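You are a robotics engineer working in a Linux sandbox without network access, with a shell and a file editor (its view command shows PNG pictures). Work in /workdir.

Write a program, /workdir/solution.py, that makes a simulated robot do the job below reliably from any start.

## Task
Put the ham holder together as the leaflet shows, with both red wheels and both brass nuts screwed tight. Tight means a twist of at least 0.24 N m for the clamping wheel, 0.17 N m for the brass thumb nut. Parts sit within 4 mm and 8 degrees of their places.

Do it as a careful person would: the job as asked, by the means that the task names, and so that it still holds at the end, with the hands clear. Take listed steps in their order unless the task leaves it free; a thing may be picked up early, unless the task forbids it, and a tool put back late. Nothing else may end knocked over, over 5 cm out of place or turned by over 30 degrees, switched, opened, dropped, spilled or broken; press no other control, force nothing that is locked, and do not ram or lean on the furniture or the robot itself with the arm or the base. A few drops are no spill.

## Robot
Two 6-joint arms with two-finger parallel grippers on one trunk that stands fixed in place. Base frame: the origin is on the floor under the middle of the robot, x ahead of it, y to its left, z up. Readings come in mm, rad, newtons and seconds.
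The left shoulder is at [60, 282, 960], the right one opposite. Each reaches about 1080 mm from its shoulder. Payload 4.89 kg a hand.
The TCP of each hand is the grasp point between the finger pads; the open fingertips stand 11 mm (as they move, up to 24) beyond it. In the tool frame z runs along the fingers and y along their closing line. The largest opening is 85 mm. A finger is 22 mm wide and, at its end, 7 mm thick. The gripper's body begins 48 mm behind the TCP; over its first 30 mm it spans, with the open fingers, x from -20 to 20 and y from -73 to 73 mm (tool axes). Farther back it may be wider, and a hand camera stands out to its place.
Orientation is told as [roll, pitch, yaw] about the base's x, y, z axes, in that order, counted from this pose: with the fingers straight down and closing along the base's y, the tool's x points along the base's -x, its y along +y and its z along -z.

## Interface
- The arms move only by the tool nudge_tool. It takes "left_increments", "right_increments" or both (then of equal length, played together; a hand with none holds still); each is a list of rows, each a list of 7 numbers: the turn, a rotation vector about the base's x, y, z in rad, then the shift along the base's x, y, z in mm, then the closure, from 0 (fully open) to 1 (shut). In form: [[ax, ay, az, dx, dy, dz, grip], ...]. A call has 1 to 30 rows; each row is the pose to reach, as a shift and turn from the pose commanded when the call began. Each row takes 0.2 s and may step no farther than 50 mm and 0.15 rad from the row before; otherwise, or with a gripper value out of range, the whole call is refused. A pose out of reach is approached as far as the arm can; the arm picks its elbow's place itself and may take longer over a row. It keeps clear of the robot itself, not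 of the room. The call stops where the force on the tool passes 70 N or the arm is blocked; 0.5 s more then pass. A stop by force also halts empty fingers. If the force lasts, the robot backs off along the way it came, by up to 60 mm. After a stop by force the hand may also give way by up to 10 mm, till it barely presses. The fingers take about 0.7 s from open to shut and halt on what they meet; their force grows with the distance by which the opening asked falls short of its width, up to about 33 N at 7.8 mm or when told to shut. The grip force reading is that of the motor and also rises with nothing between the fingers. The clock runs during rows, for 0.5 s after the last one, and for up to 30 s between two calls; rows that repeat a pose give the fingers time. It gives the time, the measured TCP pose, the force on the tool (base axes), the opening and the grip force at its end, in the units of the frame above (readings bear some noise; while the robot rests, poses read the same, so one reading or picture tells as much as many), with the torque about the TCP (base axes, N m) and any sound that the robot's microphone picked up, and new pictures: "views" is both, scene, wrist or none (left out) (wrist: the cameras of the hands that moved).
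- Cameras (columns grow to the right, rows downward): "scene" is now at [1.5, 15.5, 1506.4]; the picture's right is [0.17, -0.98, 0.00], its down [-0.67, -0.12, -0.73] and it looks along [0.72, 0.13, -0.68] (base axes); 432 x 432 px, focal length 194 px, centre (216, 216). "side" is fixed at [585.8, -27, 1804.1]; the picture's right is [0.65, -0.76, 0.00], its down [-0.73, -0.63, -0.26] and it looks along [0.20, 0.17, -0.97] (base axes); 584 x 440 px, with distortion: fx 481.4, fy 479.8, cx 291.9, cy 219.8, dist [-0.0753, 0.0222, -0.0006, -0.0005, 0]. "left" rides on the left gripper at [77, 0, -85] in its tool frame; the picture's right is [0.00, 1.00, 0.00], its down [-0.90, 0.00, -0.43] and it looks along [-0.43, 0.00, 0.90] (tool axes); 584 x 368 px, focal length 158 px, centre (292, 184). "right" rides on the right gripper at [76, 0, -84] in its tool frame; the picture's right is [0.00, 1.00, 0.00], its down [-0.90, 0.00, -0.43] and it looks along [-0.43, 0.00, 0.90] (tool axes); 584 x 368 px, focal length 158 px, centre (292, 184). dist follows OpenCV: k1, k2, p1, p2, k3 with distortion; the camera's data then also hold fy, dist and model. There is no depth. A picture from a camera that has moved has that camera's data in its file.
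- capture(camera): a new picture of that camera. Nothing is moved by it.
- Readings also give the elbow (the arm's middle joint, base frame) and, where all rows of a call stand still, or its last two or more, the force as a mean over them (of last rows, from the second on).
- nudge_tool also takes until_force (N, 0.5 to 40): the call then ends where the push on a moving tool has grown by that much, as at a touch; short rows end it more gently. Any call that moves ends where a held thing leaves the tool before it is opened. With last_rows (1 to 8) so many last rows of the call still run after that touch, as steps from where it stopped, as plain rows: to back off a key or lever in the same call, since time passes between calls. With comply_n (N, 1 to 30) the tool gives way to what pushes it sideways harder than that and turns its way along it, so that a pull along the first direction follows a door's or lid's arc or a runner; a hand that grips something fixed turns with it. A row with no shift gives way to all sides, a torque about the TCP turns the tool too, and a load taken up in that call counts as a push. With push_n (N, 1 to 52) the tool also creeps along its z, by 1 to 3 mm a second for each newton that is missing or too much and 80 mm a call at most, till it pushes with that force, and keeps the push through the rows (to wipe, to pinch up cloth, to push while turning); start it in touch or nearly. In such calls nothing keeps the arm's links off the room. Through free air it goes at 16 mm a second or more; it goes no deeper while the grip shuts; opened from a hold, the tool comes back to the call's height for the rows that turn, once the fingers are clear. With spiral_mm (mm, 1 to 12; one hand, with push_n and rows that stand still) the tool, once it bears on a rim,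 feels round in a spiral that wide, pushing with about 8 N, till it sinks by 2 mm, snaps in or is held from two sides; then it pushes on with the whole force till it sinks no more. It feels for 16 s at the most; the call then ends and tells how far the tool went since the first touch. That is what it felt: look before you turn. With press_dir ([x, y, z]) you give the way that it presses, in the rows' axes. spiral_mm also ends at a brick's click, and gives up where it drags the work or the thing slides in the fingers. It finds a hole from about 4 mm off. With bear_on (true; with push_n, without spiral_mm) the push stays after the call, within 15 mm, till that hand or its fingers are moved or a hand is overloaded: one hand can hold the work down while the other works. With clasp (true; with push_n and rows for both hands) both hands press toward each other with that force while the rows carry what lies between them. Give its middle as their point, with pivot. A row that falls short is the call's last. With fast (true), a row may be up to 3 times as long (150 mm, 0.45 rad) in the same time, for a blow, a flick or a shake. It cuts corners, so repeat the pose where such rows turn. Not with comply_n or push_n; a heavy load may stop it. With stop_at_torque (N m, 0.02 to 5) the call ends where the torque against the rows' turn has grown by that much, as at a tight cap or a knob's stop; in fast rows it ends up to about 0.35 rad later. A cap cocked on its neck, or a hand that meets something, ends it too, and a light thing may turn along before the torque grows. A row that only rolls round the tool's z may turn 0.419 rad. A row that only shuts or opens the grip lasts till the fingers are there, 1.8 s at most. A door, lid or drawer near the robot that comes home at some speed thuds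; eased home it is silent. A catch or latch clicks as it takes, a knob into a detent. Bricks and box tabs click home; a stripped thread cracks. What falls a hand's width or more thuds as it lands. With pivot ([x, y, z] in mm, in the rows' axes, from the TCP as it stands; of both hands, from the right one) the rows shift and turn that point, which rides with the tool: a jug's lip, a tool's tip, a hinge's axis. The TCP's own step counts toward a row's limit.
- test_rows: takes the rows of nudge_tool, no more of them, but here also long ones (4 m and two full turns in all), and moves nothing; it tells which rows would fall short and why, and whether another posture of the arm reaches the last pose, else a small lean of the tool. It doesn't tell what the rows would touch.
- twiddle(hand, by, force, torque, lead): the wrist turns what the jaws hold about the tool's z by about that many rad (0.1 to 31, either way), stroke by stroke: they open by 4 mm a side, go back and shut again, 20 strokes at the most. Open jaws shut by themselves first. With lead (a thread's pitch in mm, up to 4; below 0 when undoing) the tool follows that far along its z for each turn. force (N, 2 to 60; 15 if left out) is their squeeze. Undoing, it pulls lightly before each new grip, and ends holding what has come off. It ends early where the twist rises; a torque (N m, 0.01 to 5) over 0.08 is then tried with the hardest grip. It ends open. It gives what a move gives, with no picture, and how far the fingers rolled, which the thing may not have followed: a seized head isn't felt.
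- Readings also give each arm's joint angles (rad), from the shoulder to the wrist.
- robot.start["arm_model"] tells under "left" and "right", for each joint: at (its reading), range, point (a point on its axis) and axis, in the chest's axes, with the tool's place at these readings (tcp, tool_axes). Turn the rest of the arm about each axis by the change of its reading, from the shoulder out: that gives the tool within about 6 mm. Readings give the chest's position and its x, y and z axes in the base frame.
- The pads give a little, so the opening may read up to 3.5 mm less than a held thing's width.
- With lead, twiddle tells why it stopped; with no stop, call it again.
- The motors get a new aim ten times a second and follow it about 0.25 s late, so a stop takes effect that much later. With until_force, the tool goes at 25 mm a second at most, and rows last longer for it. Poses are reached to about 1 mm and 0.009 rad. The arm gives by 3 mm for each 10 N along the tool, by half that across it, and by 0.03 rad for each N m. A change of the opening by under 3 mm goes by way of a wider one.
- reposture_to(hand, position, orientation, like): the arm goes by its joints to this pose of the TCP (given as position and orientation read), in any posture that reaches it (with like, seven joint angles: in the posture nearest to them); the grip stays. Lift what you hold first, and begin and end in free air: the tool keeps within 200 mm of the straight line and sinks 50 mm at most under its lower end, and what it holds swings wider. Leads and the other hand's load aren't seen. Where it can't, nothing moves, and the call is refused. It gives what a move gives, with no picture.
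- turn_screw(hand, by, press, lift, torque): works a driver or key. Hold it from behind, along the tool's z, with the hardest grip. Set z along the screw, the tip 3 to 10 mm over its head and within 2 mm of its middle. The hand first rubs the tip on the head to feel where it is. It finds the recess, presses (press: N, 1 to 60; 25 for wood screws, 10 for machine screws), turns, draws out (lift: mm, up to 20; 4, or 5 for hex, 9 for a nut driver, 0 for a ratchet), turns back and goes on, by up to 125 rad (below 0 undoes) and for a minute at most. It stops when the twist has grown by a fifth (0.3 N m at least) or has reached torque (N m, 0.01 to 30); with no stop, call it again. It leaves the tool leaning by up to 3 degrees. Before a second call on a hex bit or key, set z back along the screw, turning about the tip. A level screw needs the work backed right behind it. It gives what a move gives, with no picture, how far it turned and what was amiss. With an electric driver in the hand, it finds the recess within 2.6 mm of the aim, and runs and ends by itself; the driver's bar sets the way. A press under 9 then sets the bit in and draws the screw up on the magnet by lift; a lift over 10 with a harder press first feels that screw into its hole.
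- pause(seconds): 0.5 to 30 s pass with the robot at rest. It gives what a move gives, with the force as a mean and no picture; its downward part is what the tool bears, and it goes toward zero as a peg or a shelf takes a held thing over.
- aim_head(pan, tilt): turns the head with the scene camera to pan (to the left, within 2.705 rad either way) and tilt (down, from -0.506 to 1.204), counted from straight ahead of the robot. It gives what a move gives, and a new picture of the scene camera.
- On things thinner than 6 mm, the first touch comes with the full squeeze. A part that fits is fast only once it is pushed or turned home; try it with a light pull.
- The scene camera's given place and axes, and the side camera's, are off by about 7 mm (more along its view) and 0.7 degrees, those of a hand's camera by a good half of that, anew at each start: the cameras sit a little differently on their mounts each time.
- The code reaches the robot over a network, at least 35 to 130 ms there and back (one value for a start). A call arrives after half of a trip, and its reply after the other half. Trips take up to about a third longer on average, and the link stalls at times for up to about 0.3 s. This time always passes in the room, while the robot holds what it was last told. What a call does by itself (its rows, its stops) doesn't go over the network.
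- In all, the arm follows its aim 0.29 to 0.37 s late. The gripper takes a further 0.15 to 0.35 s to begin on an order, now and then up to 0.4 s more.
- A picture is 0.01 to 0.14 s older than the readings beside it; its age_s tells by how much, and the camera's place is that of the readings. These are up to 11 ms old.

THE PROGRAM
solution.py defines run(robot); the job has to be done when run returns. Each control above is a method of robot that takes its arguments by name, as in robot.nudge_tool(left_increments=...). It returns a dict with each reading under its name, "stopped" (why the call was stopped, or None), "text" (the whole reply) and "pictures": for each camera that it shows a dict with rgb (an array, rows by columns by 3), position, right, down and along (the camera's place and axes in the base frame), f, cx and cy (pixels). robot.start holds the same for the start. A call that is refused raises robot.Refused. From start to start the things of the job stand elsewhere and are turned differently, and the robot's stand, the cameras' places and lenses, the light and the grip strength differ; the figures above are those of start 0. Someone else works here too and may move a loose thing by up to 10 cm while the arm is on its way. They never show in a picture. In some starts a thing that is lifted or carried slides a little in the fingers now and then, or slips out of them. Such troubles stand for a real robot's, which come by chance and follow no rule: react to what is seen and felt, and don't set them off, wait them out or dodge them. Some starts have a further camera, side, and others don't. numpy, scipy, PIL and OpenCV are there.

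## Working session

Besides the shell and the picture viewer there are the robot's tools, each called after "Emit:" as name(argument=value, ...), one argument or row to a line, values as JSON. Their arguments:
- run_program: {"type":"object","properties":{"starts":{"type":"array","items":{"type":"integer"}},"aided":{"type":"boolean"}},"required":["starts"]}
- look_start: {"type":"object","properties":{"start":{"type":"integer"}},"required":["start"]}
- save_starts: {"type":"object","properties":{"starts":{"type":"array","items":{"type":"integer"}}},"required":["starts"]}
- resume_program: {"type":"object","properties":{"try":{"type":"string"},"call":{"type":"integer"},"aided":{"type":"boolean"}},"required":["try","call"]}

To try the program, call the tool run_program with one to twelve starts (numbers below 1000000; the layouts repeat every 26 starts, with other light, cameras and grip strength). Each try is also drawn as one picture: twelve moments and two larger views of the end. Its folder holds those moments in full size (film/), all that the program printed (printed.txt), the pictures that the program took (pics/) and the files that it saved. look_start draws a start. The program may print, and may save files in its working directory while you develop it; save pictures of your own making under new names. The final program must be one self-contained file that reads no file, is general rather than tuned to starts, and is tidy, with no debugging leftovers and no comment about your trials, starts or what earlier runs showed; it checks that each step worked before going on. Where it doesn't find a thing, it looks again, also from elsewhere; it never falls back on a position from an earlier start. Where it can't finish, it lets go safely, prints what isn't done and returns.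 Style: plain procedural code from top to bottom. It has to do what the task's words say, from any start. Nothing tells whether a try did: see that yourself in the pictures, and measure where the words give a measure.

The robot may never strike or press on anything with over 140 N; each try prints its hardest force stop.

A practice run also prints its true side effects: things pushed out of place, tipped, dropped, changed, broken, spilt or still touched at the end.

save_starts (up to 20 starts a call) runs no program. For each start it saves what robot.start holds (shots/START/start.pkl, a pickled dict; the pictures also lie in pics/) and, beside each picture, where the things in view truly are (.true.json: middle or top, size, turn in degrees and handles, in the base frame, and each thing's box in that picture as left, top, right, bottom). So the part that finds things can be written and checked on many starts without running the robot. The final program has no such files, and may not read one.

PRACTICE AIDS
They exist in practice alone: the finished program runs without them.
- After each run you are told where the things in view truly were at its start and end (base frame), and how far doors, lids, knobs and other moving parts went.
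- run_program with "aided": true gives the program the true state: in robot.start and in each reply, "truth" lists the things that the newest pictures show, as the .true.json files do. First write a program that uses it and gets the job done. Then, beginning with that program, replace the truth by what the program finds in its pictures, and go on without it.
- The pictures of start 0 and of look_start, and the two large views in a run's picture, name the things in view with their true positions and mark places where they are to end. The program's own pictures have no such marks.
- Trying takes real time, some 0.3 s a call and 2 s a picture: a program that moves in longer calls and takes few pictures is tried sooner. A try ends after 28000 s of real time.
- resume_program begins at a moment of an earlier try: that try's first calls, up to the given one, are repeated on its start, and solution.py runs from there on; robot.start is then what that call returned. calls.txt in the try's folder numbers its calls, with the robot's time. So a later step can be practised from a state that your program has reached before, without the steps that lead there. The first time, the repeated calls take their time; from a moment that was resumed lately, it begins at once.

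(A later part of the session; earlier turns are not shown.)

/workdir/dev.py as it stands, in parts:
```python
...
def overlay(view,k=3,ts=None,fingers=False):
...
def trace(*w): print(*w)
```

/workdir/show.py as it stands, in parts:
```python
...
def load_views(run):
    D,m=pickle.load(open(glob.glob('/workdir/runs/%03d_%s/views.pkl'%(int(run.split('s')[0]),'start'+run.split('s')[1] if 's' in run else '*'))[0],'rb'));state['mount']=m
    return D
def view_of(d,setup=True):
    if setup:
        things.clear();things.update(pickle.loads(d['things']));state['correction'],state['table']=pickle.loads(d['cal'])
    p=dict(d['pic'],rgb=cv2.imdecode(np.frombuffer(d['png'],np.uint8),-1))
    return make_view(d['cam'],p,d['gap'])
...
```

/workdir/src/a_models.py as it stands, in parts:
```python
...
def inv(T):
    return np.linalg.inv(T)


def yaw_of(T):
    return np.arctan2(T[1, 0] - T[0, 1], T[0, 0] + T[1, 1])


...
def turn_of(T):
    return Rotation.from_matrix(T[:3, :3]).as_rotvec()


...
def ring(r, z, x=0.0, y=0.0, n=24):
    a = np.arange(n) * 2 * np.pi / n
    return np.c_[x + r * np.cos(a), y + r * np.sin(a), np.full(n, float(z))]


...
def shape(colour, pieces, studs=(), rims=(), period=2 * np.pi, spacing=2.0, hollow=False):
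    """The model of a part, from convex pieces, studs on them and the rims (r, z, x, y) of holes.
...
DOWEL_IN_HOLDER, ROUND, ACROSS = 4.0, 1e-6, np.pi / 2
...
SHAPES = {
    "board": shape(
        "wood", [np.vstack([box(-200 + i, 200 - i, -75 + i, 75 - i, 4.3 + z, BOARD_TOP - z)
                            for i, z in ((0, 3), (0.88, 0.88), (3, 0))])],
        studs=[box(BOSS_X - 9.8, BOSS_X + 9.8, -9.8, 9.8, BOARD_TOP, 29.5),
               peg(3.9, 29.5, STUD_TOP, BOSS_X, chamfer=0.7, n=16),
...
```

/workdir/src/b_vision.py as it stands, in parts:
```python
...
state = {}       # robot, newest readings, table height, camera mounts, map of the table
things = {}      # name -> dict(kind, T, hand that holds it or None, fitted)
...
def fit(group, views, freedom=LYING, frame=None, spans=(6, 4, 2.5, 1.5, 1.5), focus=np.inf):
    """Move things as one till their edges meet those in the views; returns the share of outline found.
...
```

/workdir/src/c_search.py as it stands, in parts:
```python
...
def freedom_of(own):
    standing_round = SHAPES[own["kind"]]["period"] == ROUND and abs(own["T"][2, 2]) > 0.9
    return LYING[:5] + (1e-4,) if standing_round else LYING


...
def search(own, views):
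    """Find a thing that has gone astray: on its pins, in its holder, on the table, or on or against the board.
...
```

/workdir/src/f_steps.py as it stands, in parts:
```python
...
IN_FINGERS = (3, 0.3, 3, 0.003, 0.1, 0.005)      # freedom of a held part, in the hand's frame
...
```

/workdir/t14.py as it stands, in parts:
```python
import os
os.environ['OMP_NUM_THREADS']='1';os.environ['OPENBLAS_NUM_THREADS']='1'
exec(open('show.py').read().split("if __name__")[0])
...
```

```bash
cd /workdir && awk '/\] arm$/{p=1} p' runs/034_start12/trace.txt | grep -v "twist \[\|stroke" | head -90 | cut -c1-150; grep calibrated runs/034_start12/trace.txt runs/032_start12/trace.txt; python3 show.py 34s9 571 580 509 | tail -0; cp v/a.png v/b.png
```

```text
[222 t=418 r=424] arm
[222 t=418 r=425]  shift right [ 748.44 -192.51] [ 700. -186.] [0. 0.]
[225 t=427 r=430]   seen 0.98 [ 0.31 -0.5  -0.  ] 0.89
[227 t=433 r=433]   gap 40.2 32.7 [-0.7  0.8  1. ]
[228 t=433 r=434]   in fingers 0.94 [ 0.23  0.35 -0.  ] 0.11
[230 t=437 r=438]   hold 0.82 [-0.11  0.22] free 0.87 1.17 [ 0.11  0.22 -1.  ] 0.09 40.2
[232 t=440 r=442]   down [-0.05 -0.28  0.4 ]
[235 t=443 r=444]   seen 0.86 [-0.47  0.38 -0.  ] 0.87
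[238 t=452 r=449]   seen 0.91 [ 0.05  0.18 -0.  ] 0.88
[243 t=460 r=454]   gap 40.1 32.8 [-1.   0.8  1.4]
[244 t=460 r=455]   in fingers 0.9 [ 0.54  0.57 -0.  ] 0.25
[248 t=470 r=464]   hold 0.8 [ 0.36 -0.5 ] free 0.84 1.43 [ 0.9  -0.47 -1.18] -0.02 40.1
[248 t=470 r=464]   assembly 0.9 [-0.03 -0.31 -0.  ] -0.01
[252 t=475 r=469]   lower False 30.77 [-0.89 -0.22] [0.   0.29 0.03] [ 0.1 -0.1 -1.3]
[253 t=475 r=469]   hold 0.76 [ 0.16 -0.07] free 0.8 1.53 [ 0.28 -0.05 -0.67] -1.16 40.1
[255 t=483 r=476]   lower False 0.37 [-1.15  0.17] [-0.06  0.29  0.05] [-0.3  0.5 -1.6]
[256 t=483 r=478]   hold 0.72 [-0.32 -0.18] free 0.74 0.96 [ 0.02 -0.19 -0.77] -0.13 40.1
[259 t=487 r=482]   assembly 0.77 [0.05 0.14 0.  ] 0.0
[259 t=487 r=482]   placed 0.72 [ 0.03  0.72 -0.  ] 0.41 0.88
[259 t=487 r=482] CHECKPOINT 6 259
[259 t=487 r=482] wheel 2
[261 t=494 r=487]   seen 0.88 [-0.13 -0.5   0.  ] 0.95
[263 t=498 r=490]   gap 33.5 32.7 [0.5 0.2 0. ]
[264 t=498 r=491]   in fingers 0.93 [-0.45  0.77  0.  ] -0.0
[267 t=503 r=495]   hold 0.87 [-0.22 -0.07] free 0.85 2.13 [ 0.22 -0.11 -1.2 ] -1.87 33.5
[267 t=503 r=495]   assembly 0.69 [ 0.38  0.19 -0.  ] -0.03
[272 t=510 r=501]   lower True 13.8 [-0.12  0.19] [ 0.08 -0.14 -0.  ] [-1.1  0.1  0.2]
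[275 t=514 r=505]   lower True 13.6 [-0.28  0.35] [ 0.08 -0.14 -0.  ] [-0.1  0.6  1.2]
[278 t=518 r=509]   lower True 14.3 [-0.39 -0.61] [ 0.19 -0.17 -0.  ] [ 0.1 -0.3  0. ]
[282 t=523 r=514]   lower True 14.6 [0.51 0.82] [ 0.08 -0.14 -0.  ] [-1.4 -0.5  0.7]
[286 t=528 r=519]   lower False 10.6 [-1.62 -0.05] [ 0.05 -0.25 -0.  ] [-0.5  0.5  0.2]
[288 t=531 r=523]   lower True 7.7 [-1.58  0.25] [ 0.08 -0.14 -0.  ] [-0.4  1.5  0.5]
[343 t=638 r=665]   assembly 0.76 [-0.98 -0.76 -0.  ] -0.04
[343 t=638 r=665]   placed 0.91 [-0.51 -0.25  0.  ] 0.0 0.94
[343 t=638 r=665] CHECKPOINT 7 343
[343 t=638 r=665] saddle
[345 t=643 r=668]   seen 0.99 [ 0.06 -0.41  0.  ] 0.85
[348 t=649 r=671]   gap 28.0 32.9 [0.6 0.4 2.5]
[349 t=649 r=672]   in fingers 0.98 [-0.11  0.44  0.  ] 0.02
[353 t=658 r=681]   hold 0.95 [-0.07 -0.24] free 0.96 0.78 [-0.14 -0.23 -0.31] -0.35 28.0
[353 t=658 r=681]   assembly 0.88 [-0.22  0.1  -0.  ] -0.06
[356 t=662 r=685]   lower True 44.02 [ 0.   -0.47] [-0.11 -0.11  0.03] [ 0.5 -0.1  0.4]
[357 t=662 r=686]   hold 0.96 [0.51 0.12] free 0.96 0.73 [0.36 0.12 0.05] -0.5 28.0
[360 t=666 r=690]   lower True 43.83 [-1.25  0.63] [ 0.11 -0.06  0.13] [ 0.8  0.5 -0.5]
[361 t=666 r=690]   hold 0.97 [-0.38 -0.14] free 0.97 0.83 [-0.53 -0.14 -0.15] -0.51 28.0
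[366 t=672 r=696]   lower True 44.01 [-0.08 -0.88] [-0.   -0.11 -0.04] [-0.4 -0.6  1.2]
[367 t=672 r=697]   hold 0.95 [ 0.23 -0.13] free 0.96 0.87 [ 0.09 -0.12 -0.2 ] -0.5 28.0
[371 t=677 r=702]   lower True 43.83 [-0.12  1.14] [ 0.11 -0.06  0.01] [ 0.   0.  -0.6]
[372 t=677 r=702]   hold 0.97 [-0.19  0.4 ] free 0.97 0.8 [-0.31  0.39 -0.23] -0.43 28.0
[376 t=682 r=707]   lower True 43.73 [-1.21  0.45] [ 0.11 -0.06  0.13] [-0.3 -0.4  1.8]
[377 t=682 r=707]   hold 0.97 [-0.19 -0.23] free 0.96 0.8 [-0.32 -0.24 -0.16] -0.47 28.0
[380 t=686 r=712]   lower True 44.17 [ 1.31 -1.17] [ 0.06 -0.11 -0.05] [0.3 0.4 0.7]
[381 t=686 r=712]   hold 0.94 [ 0.51 -0.16] free 0.96 1.15 [ 0.42 -0.15 -0.58] -0.43 28.0
[385 t=690 r=716]   hold 0.95 [-0.15  0.17] free 0.97 1.04 [-0.32  0.18 -0.31] -0.56 28.0
[385 t=690 r=716]   assembly 0.86 [ 0.23 -0.11  0.  ] 0.01
[388 t=695 r=720]   lower True 43.75 [0.1  1.16] [ 0.23 -0.12 -0.16] [-0.5  0.8  0.7]
[389 t=695 r=721]   hold 0.97 [-0.4   0.07] free 0.97 0.89 [-0.54  0.08 -0.22] -0.5 28.0
[392 t=699 r=726]   lower True 44.01 [-0.28 -0.51] [-0.   -0.11 -0.16] [ 0.1 -0.4  0.9]
[393 t=699 r=726]   hold 0.94 [ 0.33 -0.07] free 0.96 1.01 [ 0.19 -0.06 -0.35] -0.5 28.0
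[396 t=703 r=730]   lower True 44.07 [ 0.86 -0.33] [ 0.06 -0.06 -0.16] [1.1 0.7 0.3]
[397 t=703 r=731]   hold 0.95 [0.1  0.05] free 0.95 0.82 [-0.01  0.05 -0.25] -0.43 28.0
[400 t=708 r=735]   lower True 43.23 [-1.09  1.23] [ 0.11 -0.11 -0.11] [-1.4 -0.2 -0.5]
[401 t=708 r=736]   hold 0.92 [ 0.02 -0.25] free 0.97 1.37 [-0.25 -0.25 -0.21] -0.87 28.0
[405 t=713 r=740]   lower True 44.53 [ 1.1  -1.67] [ 0.11 -0.11 -0.13] [ 0.6 -0.9 -0.2]
[406 t=713 r=741]   hold 0.95 [-0.32  0.37] free 0.97 1.19 [-0.52  0.37 -0.23] -0.72 28.0
[410 t=718 r=746]   lower True 43.35 [0.09 1.05] [ 0.23 -0.12 -0.27] [-0.3 -0.1 -0.6]
[411 t=718 r=747]   hold 0.95 [ 0.14 -0.29] free 0.97 1.27 [-0.07 -0.29 -0.3 ] -0.73 28.0
[415 t=722 r=751]   hold 0.9 [-0.01  0.2 ] free 0.97 1.27 [-0.32  0.23 -0.06] -0.9 28.0
[415 t=722 r=751]   assembly 0.84 [-0.01  0.1   0.  ] -0.0
[419 t=727 r=756]   lower True 44.19 [-0.23  0.16] [-0.17  0.34 -0.1 ] [0.5 0.5 0.2]
[420 t=727 r=757]   hold 0.94 [ 0.04 -0.14] free 0.96 1.07 [-0.17 -0.14  0.02] -0.79 28.0
[423 t=731 r=761]   lower True 44.33 [ 0.6  -0.69] [ 0.11 -0.11  0.23] [-1.  -0.9 -0.6]
[424 t=731 r=761]   hold 0.96 [-0.17  0.19] free 0.97 0.98 [-0.29  0.19 -0.37] -0.46 28.0
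[430 t=738 r=769]   lower True 43.71 [-0.39  0.75] [ 0.   -0.06  0.22] [0.6 0.5 0.7]
[431 t=738 r=770]   hold 0.95 [0.46 0.16] free 0.96 0.87 [ 0.26  0.17 -0.08] -0.59 28.0
[435 t=743 r=776]   lower True 44.01 [-0.23 -1.69] [ 0.   -0.06  0.23] [-0.4  0.5  0. ]
[436 t=743 r=777]   hold 0.95 [-0.75 -0.28] free 0.93 0.69 [-0.79 -0.28 -0.14] -0.41 28.0
[439 t=748 r=782]   lower True 43.61 [1.86 1.05] [-0.   -0.06 -0.28] [-0.1 -1.1  2. ]
[440 t=748 r=783]   hold 0.97 [0.44 0.41] free 0.97 0.44 [0.37 0.41 0.07] -0.27 28.0
[443 t=752 r=786]   lower True 43.83 [-2.08 -0.02] [ 0.11 -0.12 -0.27] [0.4 0.7 0.6]
[444 t=752 r=787]   hold 0.95 [ 0.31 -0.3 ] free 0.96 0.71 [ 0.2  -0.29  0.28] -0.32 28.0
[445 t=753 r=788] TROUBLE saddle: it does not go over its pin
[445 t=753 r=788] saddle
[447 t=757 r=794]   hold 0.96 [-0.5  -0.16] free 0.96 0.16 [-0.53 -0.16  0.09] -0.05 28.0
[449 t=761 r=797]   down [-0.18 -0.26  0.  ]
[452 t=764 r=800]   seen 0.99 [0.33 0.33 0.  ] 0.87
[458 t=772 r=807]   search saddle [0.   0.96] [934.15 354.07 739.34] [934.1  353.74 739.33] 0.0
[460 t=775 r=811]   seen 0.99 [-0.04  0.37  0.  ] 0.93
[462 t=780 r=814]   gap 28.0 33.0 [ 0.3  0.6 -0.2]
[463 t=780 r=815]   in fingers 0.97 [-0.34  0.38  0.  ] -0.01
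runs/034_start12/trace.txt:[35 t=62 r=72] calibrated 739.33 [-1.67 -4.66  3.48] [ 0.21 -0.31 -0.05]
runs/032_start12/trace.txt:[35 t=66 r=99] calibrated 739.31 [-1.76 -4.47  3.56] [ 0.24 -0.3  -0.03]Exception ignored on flushing sys.stdout:
BrokenPipeError: [Errno 32] Broken pipe
```

View /workdir/v/b.png

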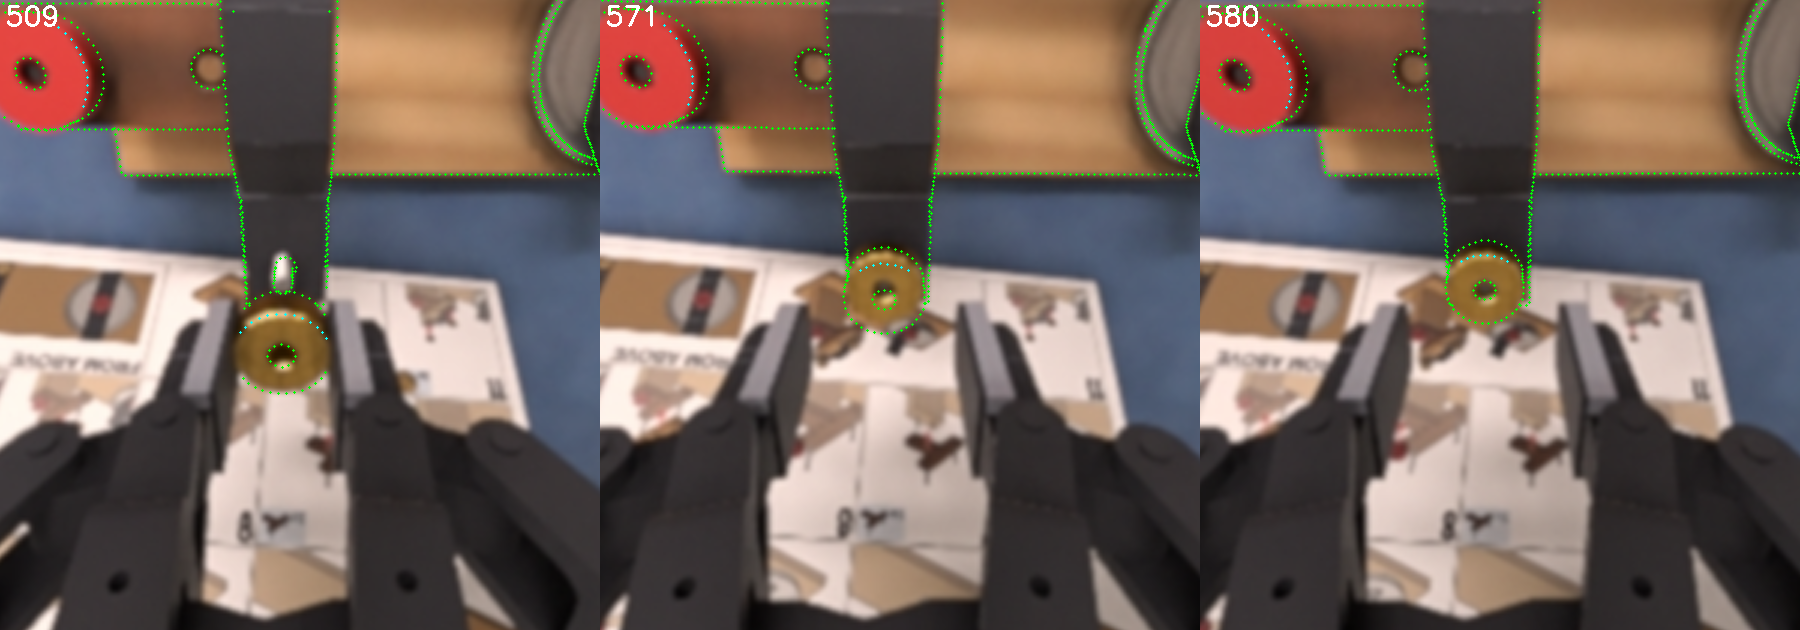

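```bash
cd /workdir && cat > crop.py <<'EOF'
"""crop.py run n x0 y0 x1 y1 k [raw] : overlay with the state at the NEXT capture's things (if same pose) or own"""
exec(open('show.py').read().split("if __name__")[0])
D=load_views(sys.argv[1]);ns=[int(a) for a in sys.argv[2].split(',')];x0,y0,x1,y1,k=map(int,sys.argv[3:8]);ims=[]
for d in D:
    if d['n'] in ns:
        v=view_of(d);raw=cv2.resize(v['rgb'].astype(np.uint8)[...,::-1],None,fx=k,fy=k,interpolation=cv2.INTER_CUBIC)
        ims.append(np.hstack([im[y0*k:y1*k,x0*k:x1*k] for im in (raw,overlay(v,k))]))
cv2.imwrite('v/a.png',np.vstack(ims))
EOF
python3 crop.py 34s12 385,415 222 110 362 250 5
```

```text
(no output)
```

View /workdir/v/a.png

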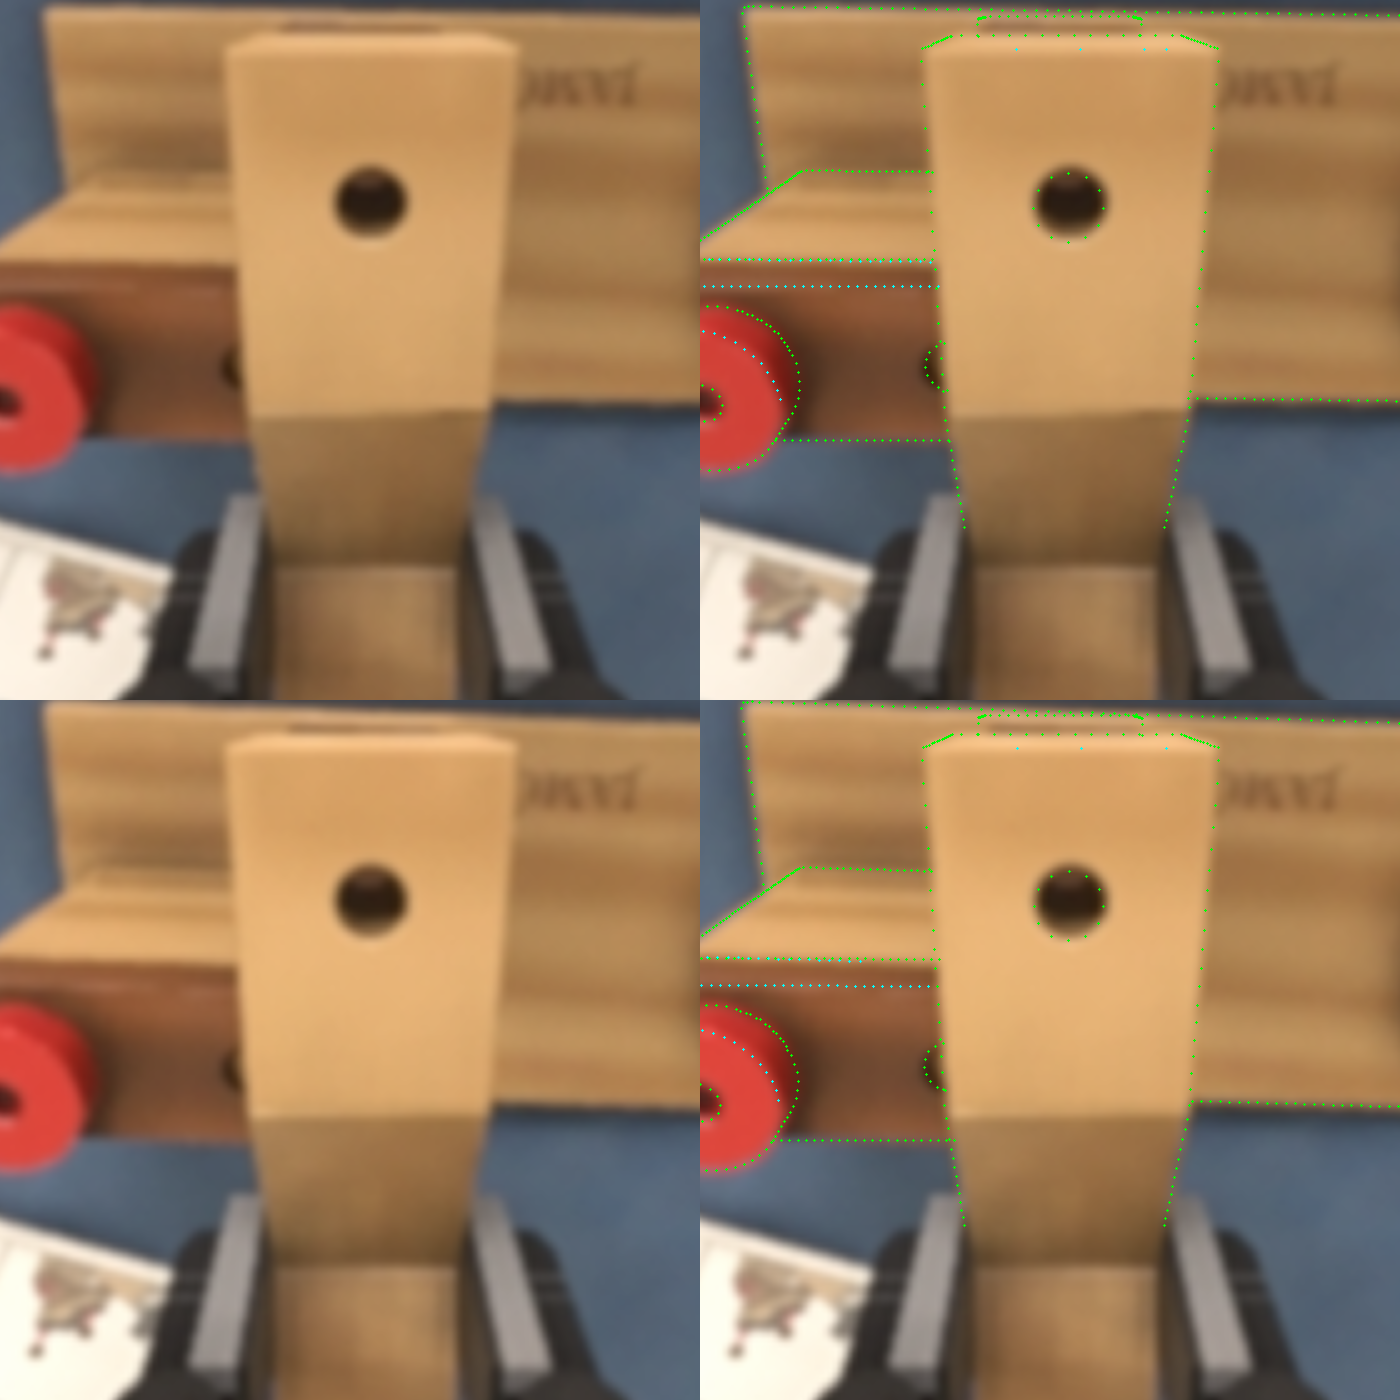

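```bash
cd /workdir && cat > t15.py <<'EOF'
exec(open('show.py').read().split("if __name__")[0])
for run,ns in (('34s12',(259,343,353,458,455)),):
    D=load_views(run);print([d['n'] for d in D if 250<d['n']<470])
    for d in D:
        if d['n'] in ns:
            v=view_of(d);b=things['board']['T']
            for n in ('post','arm'):
                o=things[n];T0=o['T'];q=fit([o],[v],(1,1,1e-3,1e-5,1e-5,0.03),spans=(3,2,1.5))
                print(d['n'],n,round(q,2),'was',np.degrees(yaw_of(inv(b)@T0)).round(2),(inv(b)@T0)[:2,3],'now',np.degrees(yaw_of(inv(b)@o['T'])).round(2),(inv(b)@o['T'])[:2,3])
EOF
python3 t15.py; python3 show.py 34s12 343 458 full > /dev/null
```

```text
[253, 256, 259, 261, 264, 267, 343, 345, 349, 353, 357, 361, 367, 372, 377, 381, 385, 389, 393, 397, 401, 406, 411, 415, 420, 424, 431, 436, 440, 444, 447, 452, 455, 458, 460, 463, 466, 469]
259 post 0.55 was 0.08 [139.62   0.25] now 0.29 [139.15   0.25]
259 arm 0.63 was 0.07 [139.18   0.34] now 0.29 [139.2    0.32]
343 post 0.8 was 0.08 [139.62   0.25] now -0.33 [140.3   -0.87]
343 arm 0.73 was 0.41 [139.33   0.26] now 0.01 [140.41  -1.11]
353 post 0.83 was 0.08 [139.62   0.25] now -0.38 [139.85   0.15]
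353 arm 0.79 was 0.41 [139.33   0.26] now 1.37 [138.47  -0.65]
455 post 0.63 was 0.08 [139.62   0.25] now -0.09 [139.49   0.21]
455 arm 0.76 was 2.0 [139.07  -0.51] now 0.22 [139.93   0.23]
458 post 0.65 was 0.08 [139.62   0.25] now 0.31 [139.37   0.51]
458 arm 0.84 was 2.0 [139.07  -0.51] now 0.4 [139.24   0.38]
```

View /workdir/v/a.png

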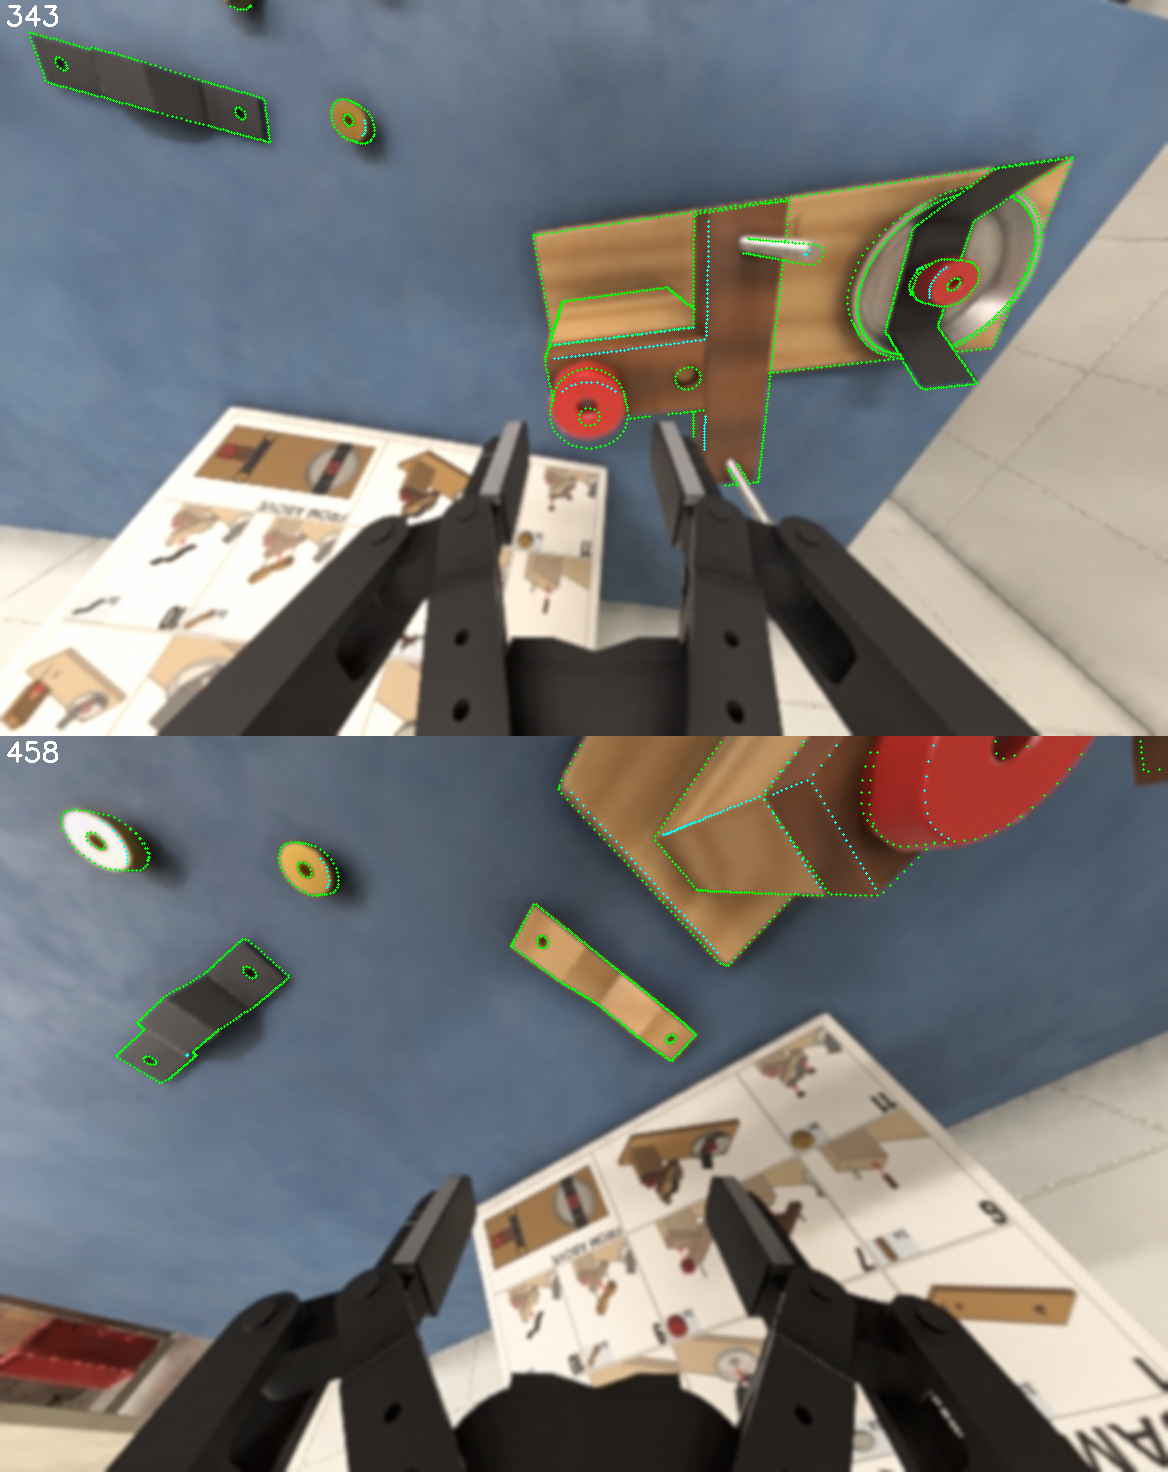

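```bash
cd /workdir && awk '/\] dowel$/{p=1} /\] arm$/{p=0} p' runs/034_start9/trace.txt | cut -c1-150; awk '/\] post$/{p=1} /\] dowel$/{p=0} p' runs/034_start9/trace.txt | cut -c1-150 | head -24;  grep -h "   hold" runs/034_start{3,7,9,13}/trace.txt | wc -l; for s in 3 7 9 13; do awk '/\] arm$/{p=1} /\] wheel 2$/{p=0} p' runs/034_start$s/trace.txt | grep -E "hold|lower" | tail -7| cut -c1-130; echo; done
```

```text
[210 t=393 r=387] dowel
[212 t=398 r=391]   seen 0.82 [-0.25 -0.02  0.  ] 0.53
[215 t=402 r=393]   gap 12.0 36.6 [ 0.2  0.8 -0.5]
[216 t=402 r=394]   in fingers 0.72 [-1.14 -0.63 -0.  ] 0.0
[219 t=407 r=398]   hold 0.55 [0.35 0.07] free 0.86 3.0 [-2.66  0.12  1.45] -6.53 12.0
[219 t=407 r=398]   assembly 0.86 [ 0.05 -0.09 -0.  ] 0.05
[224 t=413 r=403]   lower False 11.53 [0.16 0.35] [-0.2  -0.11  0.11] [ 1.2 -0.3  0.2]
[226 t=416 r=406]   lower True 6.53 [0.07 0.45] [-0.2  -0.11  0.11] [-0.2  0.4  0.1]
[229 t=422 r=413]   lower True 5.63 [-0.14  0.15] [-0.2  -0.11  0.11] [0.8 0.3 0.4]
[232 t=426 r=417]   lower True 6.86 [-0.08 -0.46] [0.2  0.34 0.07] [0.3 0.9 0.2]
[235 t=432 r=424]   lower True 5.22 [0.44 0.02] [ 0.31 -0.23  0.05] [ 0.  -0.2 -0.2]
[238 t=436 r=429]   lower True 5.65 [-0.37 -0.1 ] [-0.32  0.06 -0.45] [ 0.2 -0.8 -0.3]
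[241 t=442 r=435]   lower True 5.74 [-0.47  0.25] [0.2  0.06 0.07] [ 1.1  0.3 -1.2]
[244 t=446 r=441]   lower True 4.74 [-0.34  0.28] [-0.32 -0.11  0.01] [ 0.   0.  -0.5]
[247 t=452 r=448]   lower True 3.53 [0.1  0.21] [ 0.2  -0.17  0.58] [-1.3  0.4 -1.5]
[250 t=458 r=455]   lower True 4.16 [-0.13  0.16] [0.08 0.29 0.08] [ 0.4 -0.1 -0.5]
[253 t=462 r=460]   lower True 5.06 [-0.34 -0.11] [ 0.08  0.29 -0.44] [-0.1  0.4 -0.6]
[256 t=468 r=467]   lower True 2.11 [ 0.15 -0.43] [-0.32 -0.51  0.01] [-0.1 -0.3 -0.2]
[259 t=470 r=469]   assembly 0.81 [-0.63  0.12  0.  ] -0.06
[259 t=470 r=469]   placed 0.56 [-0.76 -1.67 -0.  ] -0.0 0.91
[259 t=470 r=469] CHECKPOINT 5 259
[144 t=252 r=278] post
[147 t=257 r=281]   assembly 0.74 [ 0.19 -0.26 -0.  ] 0.02
[147 t=257 r=281]  shift right [1061.94  -80.28] [862.  66.] [ 57.3  -44.12]
[150 t=268 r=287]   seen 0.98 [0.11 1.06 0.  ] 0.93
[150 t=268 r=287]   flipped 0.82
[160 t=291 r=302]   search post [0.   0.92] [1062.05  -79.22  739.47] [1044.18  -44.57  739.47] 0.0
[160 t=291 r=302]  shift right [1044.18  -44.57] [862.  66.] [ 57.3  -18.91]
[162 t=297 r=306]   seen 0.98 [-0.14  1.14  0.  ] 0.9
[162 t=297 r=306]   flipped 0.82
[164 t=303 r=309]   gap 40.0 36.6 [-0.8  0.8  0.4]
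[165 t=303 r=310]   in fingers 0.48 [-1.46 -1.04 -0.  ] -0.23
[167 t=308 r=317]   hold 0.43 [0.05 0.19] free 0.47 3.71 [0.06 0.13 0.94] -1.77 40.0
[169 t=311 r=320]   down [-0.22  0.18  0.2 ]
[172 t=314 r=322]   seen 0.97 [ 0.51 10.91  0.  ] 0.72
[172 t=314 r=322] TROUBLE post: it is not where it was
[172 t=314 r=322] post
[180 t=330 r=333]   search post [0.   0.95] [861.78  66.18 739.47] [862.7   75.29 739.47] 0.0
[183 t=337 r=337]   assembly 0.8 [-0.17 -0.16 -0.  ] 0.0
[185 t=339 r=339]   seen 0.89 [-0.03  0.04  0.  ] 0.87
[185 t=339 r=339]   flipped 0.69
[189 t=346 r=342]   gap 40.2 36.4 [ 0.4 -0.3  0.5]
[190 t=346 r=343]   in fingers 0.93 [-0.11 -0.03 -0.  ] -0.04
[193 t=351 r=348]   hold 0.85 [0.22 0.09] free 0.87 0.47 [ 0.34  0.1  -0.31] -0.06 40.2
[193 t=351 r=348]   assembly 0.96 [-0.05  0.07  0.  ] -0.0
116
[222 t=428 r=373]   hold 0.9 [-0.53 -0.03] free 0.84 1.06 [-0.41  0.01 -0.48] -0.73 39.8
[229 t=437 r=380]   lower False 30.53 [0.07 0.11] [0.06 0.06 0.2 ] [ 1.  -0.4 -1.9]
[230 t=437 r=381]   hold 0.9 [0.28 0.13] free 0.91 1.15 [ 0.42  0.11 -0.53] -0.77 39.8
[232 t=444 r=387]   lower False 1.53 [-0.52 -0.31] [0.06 0.06 0.23] [-0.3 -0.6 -2.3]
[233 t=444 r=388]   hold 0.88 [-0.19 -0.05] free 0.91 1.19 [-0.11 -0.09 -0.54] -0.84 39.8
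[235 t=448 r=391]   lower True -0.07 [-0.23 -0.27] [0.06 0.06 0.26] [-0.7 -0.3 -0.2]
[236 t=448 r=392]   hold 0.9 [ 0.01 -0.01] free 0.91 0.86 [ 0.03 -0.04 -0.36] -0.66 39.8

[239 t=439 r=440]   hold 0.88 [ 0.2  -0.15] free 0.94 1.21 [ 0.39 -0.22 -0.64] -0.7 40.1
[242 t=444 r=445]   lower False 31.42 [0.5 1.2] [-0.   -0.06 -0.09] [-3.4 -0.5 -0.2]
[243 t=444 r=445]   hold 0.93 [0.08 0.05] free 0.97 1.4 [ 0.26 -0.01 -0.72] -0.85 40.1
[245 t=448 r=451]   lower True 19.92 [0.58 0.95] [ 0.11 -0.06  0.05] [-0.4 -0.2  0.1]
[246 t=448 r=452]   hold 0.91 [-0.31 -0.02] free 0.95 1.67 [-0.02 -0.05 -0.92] -0.94 40.1
[249 t=458 r=463]   lower True -0.03 [0.89 0.86] [ 0.12  0.11 -0.  ] [ 0.1 -1.   1.4]
[250 t=458 r=464]   hold 0.86 [0.17 0.04] free 0.95 2.18 [ 0.51  0.05 -1.33] -1.08 40.1

[286 t=517 r=507]   hold 0.76 [-0.28  0.11] free 0.82 2.04 [-0.2   0.09 -0.92] -1.53 40.2
[291 t=523 r=512]   lower False 29.5 [-1.03  0.49] [0.   0.17 0.36] [ 0.  -0.1 -1.5]
[292 t=523 r=512]   hold 0.76 [-0.08 -0.32] free 0.8 1.88 [-0.03 -0.39 -0.79] -1.46 40.2
[294 t=527 r=517]   lower True 20.23 [-0.49  0.96] [0.11 0.06 0.36] [0.  0.4 0.5]
[295 t=527 r=518]   hold 0.8 [0.31 0.06] free 0.85 2.13 [ 0.51  0.05 -0.95] -1.53 40.2
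[298 t=536 r=529]   lower True 0.0 [-0.98  0.63] [ 0.   -0.   -0.14] [-0.6  0.3  0.6]
[299 t=536 r=530]   hold 0.77 [-0.9  -0.27] free 0.74 1.16 [-1.13 -0.35  0.54] 0.63 40.2

[238 t=430 r=412]   hold 0.91 [-0.46 -0.16] free 0.94 1.6 [-0.17 -0.23 -0.86] -0.86 40.1
[240 t=434 r=415]   lower False 29.23 [1.15 1.61] [ 0.11  0.23 -0.02] [ 0.7  0.3 -1.5]
[241 t=434 r=416]   hold 0.9 [0.19 0.53] free 0.95 1.68 [ 0.4   0.5  -0.88] -0.98 40.1
[243 t=438 r=420]   lower True 20.53 [0.89 0.08] [0.11 0.23 0.04] [-0.4  0.9  0.9]
[244 t=438 r=421]   hold 0.81 [-0.08 -0.28] free 0.91 2.22 [ 0.39 -0.35 -1.24] -1.13 40.1
[247 t=447 r=433]   lower True 0.2 [1.02 0.96] [ 0.11 -0.    0.03] [0.6 0.6 0.4]
[248 t=447 r=433]   hold 0.75 [ 0.37 -0.04] free 0.84 2.47 [ 0.57  0.03 -1.46] -1.32 40.1
```

```bash
cd /workdir && cat > t16.py <<'EOF'
exec(open('show.py').read().split("if __name__")[0])
ims=[]
for run,n in [a.split(':') for a in sys.argv[2:]]:
  D=load_views(run)
  for d in D:
    if d['n']==int(n):
        v=view_of(d);own=things[sys.argv[1]];k=8;sl=np.s_[160*k:235*k,262*k:322*k]
        raw=cv2.resize(v['rgb'].astype(np.uint8)[...,::-1],None,fx=k,fy=k,interpolation=cv2.INTER_CUBIC)
        a=overlay(v,k,[own]);q=fit([own],[v],IN_FINGERS,v['pose'],spans=(4,2.5,1.5,1.5));print(q,np.degrees(turn_of(inv(v['pose'])@own['T'])))
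        ims.append(np.hstack([raw[sl],a[sl],overlay(v,k,[own])[sl]]))
cv2.imwrite('v/a.png',np.vstack(ims))
EOF
grep -A4 "\] dowel$" runs/03[24]_start*/trace.txt | grep hold | cut -c1-140; python3 t16.py dowel 34s9:219 34s9:216
```

```text
runs/032_start10/trace.txt-[205 t=382 r=575]   hold 0.65 [0.66 0.07] free 0.72 1.86 [ 0.66  0.06 -0.98] -1.92 11.5
runs/032_start11/trace.txt-[224 t=425 r=655]   hold 0.49 [0.33 0.04] free 0.63 1.96 [ 0.08 -0.04 -0.89] -2.43 11.7
runs/032_start12/trace.txt-[193 t=376 r=598]   hold 0.51 [ 0.1  -0.03] free 0.67 2.74 [ 0.35 -0.04 -1.3 ] -2.59 11.6
runs/032_start13/trace.txt-[194 t=350 r=507]   hold 0.49 [0.31 0.05] free 0.77 2.27 [ 0.68  0.05 -1.26] -1.82 11.8
runs/032_start14/trace.txt-[195 t=373 r=636]   hold 0.48 [-0.06 -0.01] free 0.82 2.87 [ 0.03  0.05 -1.46] -2.91 11.4
runs/032_start2/trace.txt-[224 t=409 r=594]   hold 0.67 [0.99 0.06] free 0.67 0.49 [ 1.05  0.03 -0.21] -0.47 11.9
runs/032_start3/trace.txt-[241 t=439 r=604]   hold 0.66 [0.75 0.05] free 0.78 2.42 [ 0.86  0.08 -1.2 ] -2.35 11.8
runs/032_start4/trace.txt-[191 t=370 r=608]   hold 0.61 [1.23 0.15] free 0.61 0.78 [ 0.61  0.17 -0.08] -1.77 11.8
runs/032_start7/trace.txt-[260 t=452 r=705]   hold 0.77 [1.08 0.04] free 0.85 1.85 [ 1.3  -0.03 -0.92] -1.66 11.6
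runs/032_start8/trace.txt-[224 t=440 r=678]   hold 0.45 [0.68 0.13] free 0.8 3.71 [ 1.11  0.15 -2.01] -3.17 11.5
runs/034_start12/trace.txt-[211 t=404 r=411]   hold 0.5 [-0.39 -0.04] free 0.7 3.23 [-0.71 -0.1  -1.33] -3.97 11.5
runs/034_start13/trace.txt-[204 t=369 r=366]   hold 0.63 [ 0.56 -0.13] free 0.82 1.9 [ 0.47 -0.22 -0.77] -2.18 11.9
runs/034_start3/trace.txt-[185 t=363 r=329]   hold 0.63 [ 0.52 -0.01] free 0.7 1.15 [ 1.33 -0.04 -0.82] 0.08 12.2
runs/034_start7/trace.txt-[212 t=395 r=405]   hold 0.7 [0.02 0.07] free 0.84 2.08 [ 0.07 -0.01 -1.12] -2.08 11.6
runs/034_start9/trace.txt-[219 t=407 r=398]   hold 0.55 [0.35 0.07] free 0.86 3.0 [-2.66  0.12  1.45] -6.53 12.0
0.5498225242928956 [0.2  0.71 0.03]
0.7339935280284746 [0.14 0.81 0.06]
```

View /workdir/v/a.png

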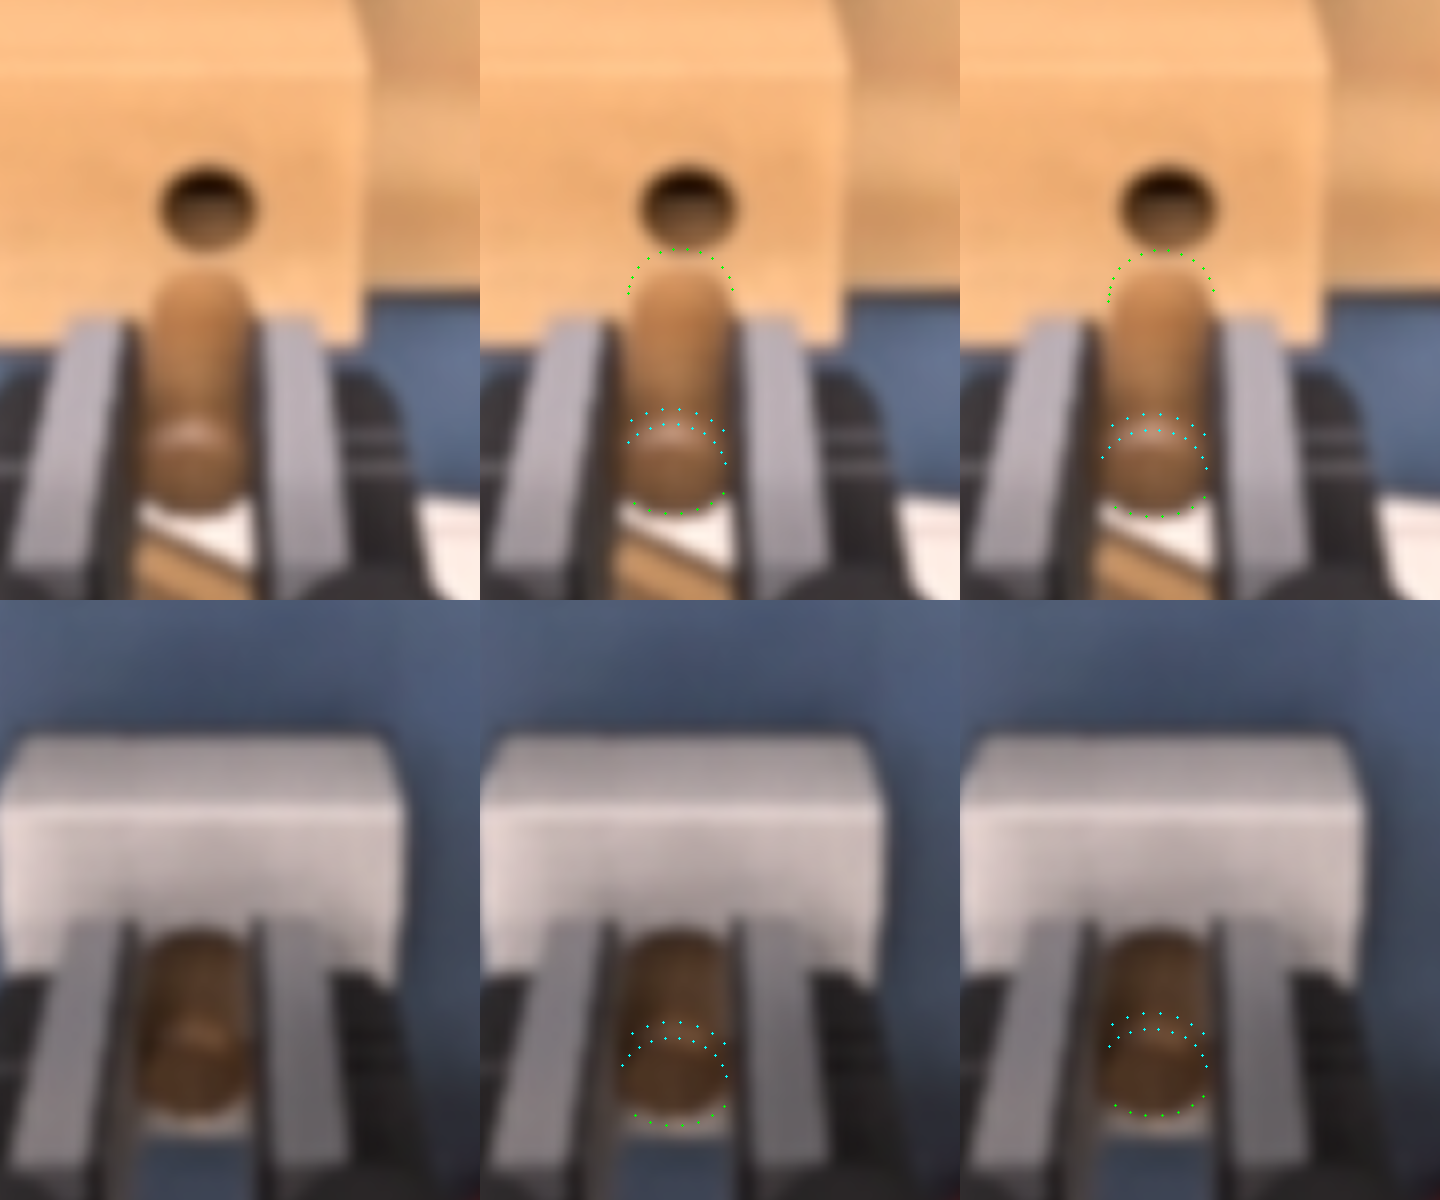

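```bash
cd /workdir && cat > t17.py <<'EOF'
import os
os.environ['OMP_NUM_THREADS']='1';os.environ['OPENBLAS_NUM_THREADS']='1'
exec(open('show.py').read().split("if __name__")[0])
import re
S=[]
for f in sorted(glob.glob('runs/03[24]_start*/trace.txt')):
    t=open(f).read();m=re.search(r'\] dowel\n\[(\d+) .*seen.*\n.*\n\[(\d+) .*\n\[(\d+) .*hold',t)
    if m:
        D,mt=pickle.load(open(f.replace('trace.txt','views.pkl'),'rb'));S.append((mt,[d for d in D if d['n'] in map(int,m.groups())]))
for r,cb,ct in ((6,.01,1),(6,1,1),(6,1.5,1.5),(6,2,2),(6,2,1),(5.9,1.2,1.2),(5.8,1.5,1.5)):
    SHAPES['dowel']=shape("wood",[np.vstack([ring(r-cb,0),ring(r,cb),ring(r,32-ct),ring(r-ct,32)])],period=ROUND,spacing=1.5)
    R=[]
    for mt,ds in S:
        state['mount']=mt
        v=view_of(ds[0]);o=things['dowel'];q0=fit([o],[v],freedom_of(o));T0=o['T']
        v=view_of(ds[1]);o=things['dowel'];q1=fit([o],[v],freedom_of(o),spans=(3,2,1.5));ih=inv(v['pose'])@o['T'];d01=(inv(v['pose'])@o['T']-inv(v['pose'])@T0)[0,3]
        v=view_of(ds[2]);o=things['dowel'];o['T']=b=v['pose']@ih
        q2=fit([o],[v],(0.1,0.3,4,1e-5,1e-5,1e-3),v['pose'],spans=(4,2.5,1.5,1.5));z=(o['T']-b)[2,3];o['T']=b
        q3=fit([o],[v],IN_FINGERS,v['pose'],spans=(4,2.5,1.5,1.5))
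        R.append((q0,q1,d01,q2,z,q3,np.degrees(turn_of(inv(b)@o['T'])@(inv(b)@v['pose'])[:3,1])))
    R=np.array(R);print(r,cb,ct,R.mean(0),R.std(0))
EOF
python3 t17.py
```

```text
6 0.01 1 [ 0.83  0.73 -0.47  0.55  0.42  0.74 -1.09] [0.02 0.02 0.35 0.06 0.53 0.08 2.94]
6 1 1 [ 0.83  0.73 -0.47  0.69  0.46  0.74 -1.09] [0.03 0.01 0.35 0.1  0.54 0.07 1.07]
6 1.5 1.5 [ 0.83  0.72 -0.32  0.73  0.27  0.74  0.59] [0.02 0.04 0.36 0.09 0.51 0.09 0.67]
6 2 2 [ 0.84  0.73 -0.26  0.72  0.07  0.75  1.46] [0.02 0.04 0.33 0.11 0.5  0.08 0.68]
6 2 1 [ 0.83  0.73 -0.47  0.73  0.34  0.76  0.14] [0.02 0.01 0.35 0.09 0.54 0.07 1.1 ]
5.9 1.2 1.2 [ 0.81  0.71 -0.37  0.73  0.34  0.74  0.12] [0.03 0.04 0.35 0.09 0.51 0.08 0.76]
5.8 1.5 1.5 [ 0.8   0.73 -0.3   0.73  0.09  0.76  0.74] [0.03 0.06 0.34 0.1  0.48 0.09 0.61]
```

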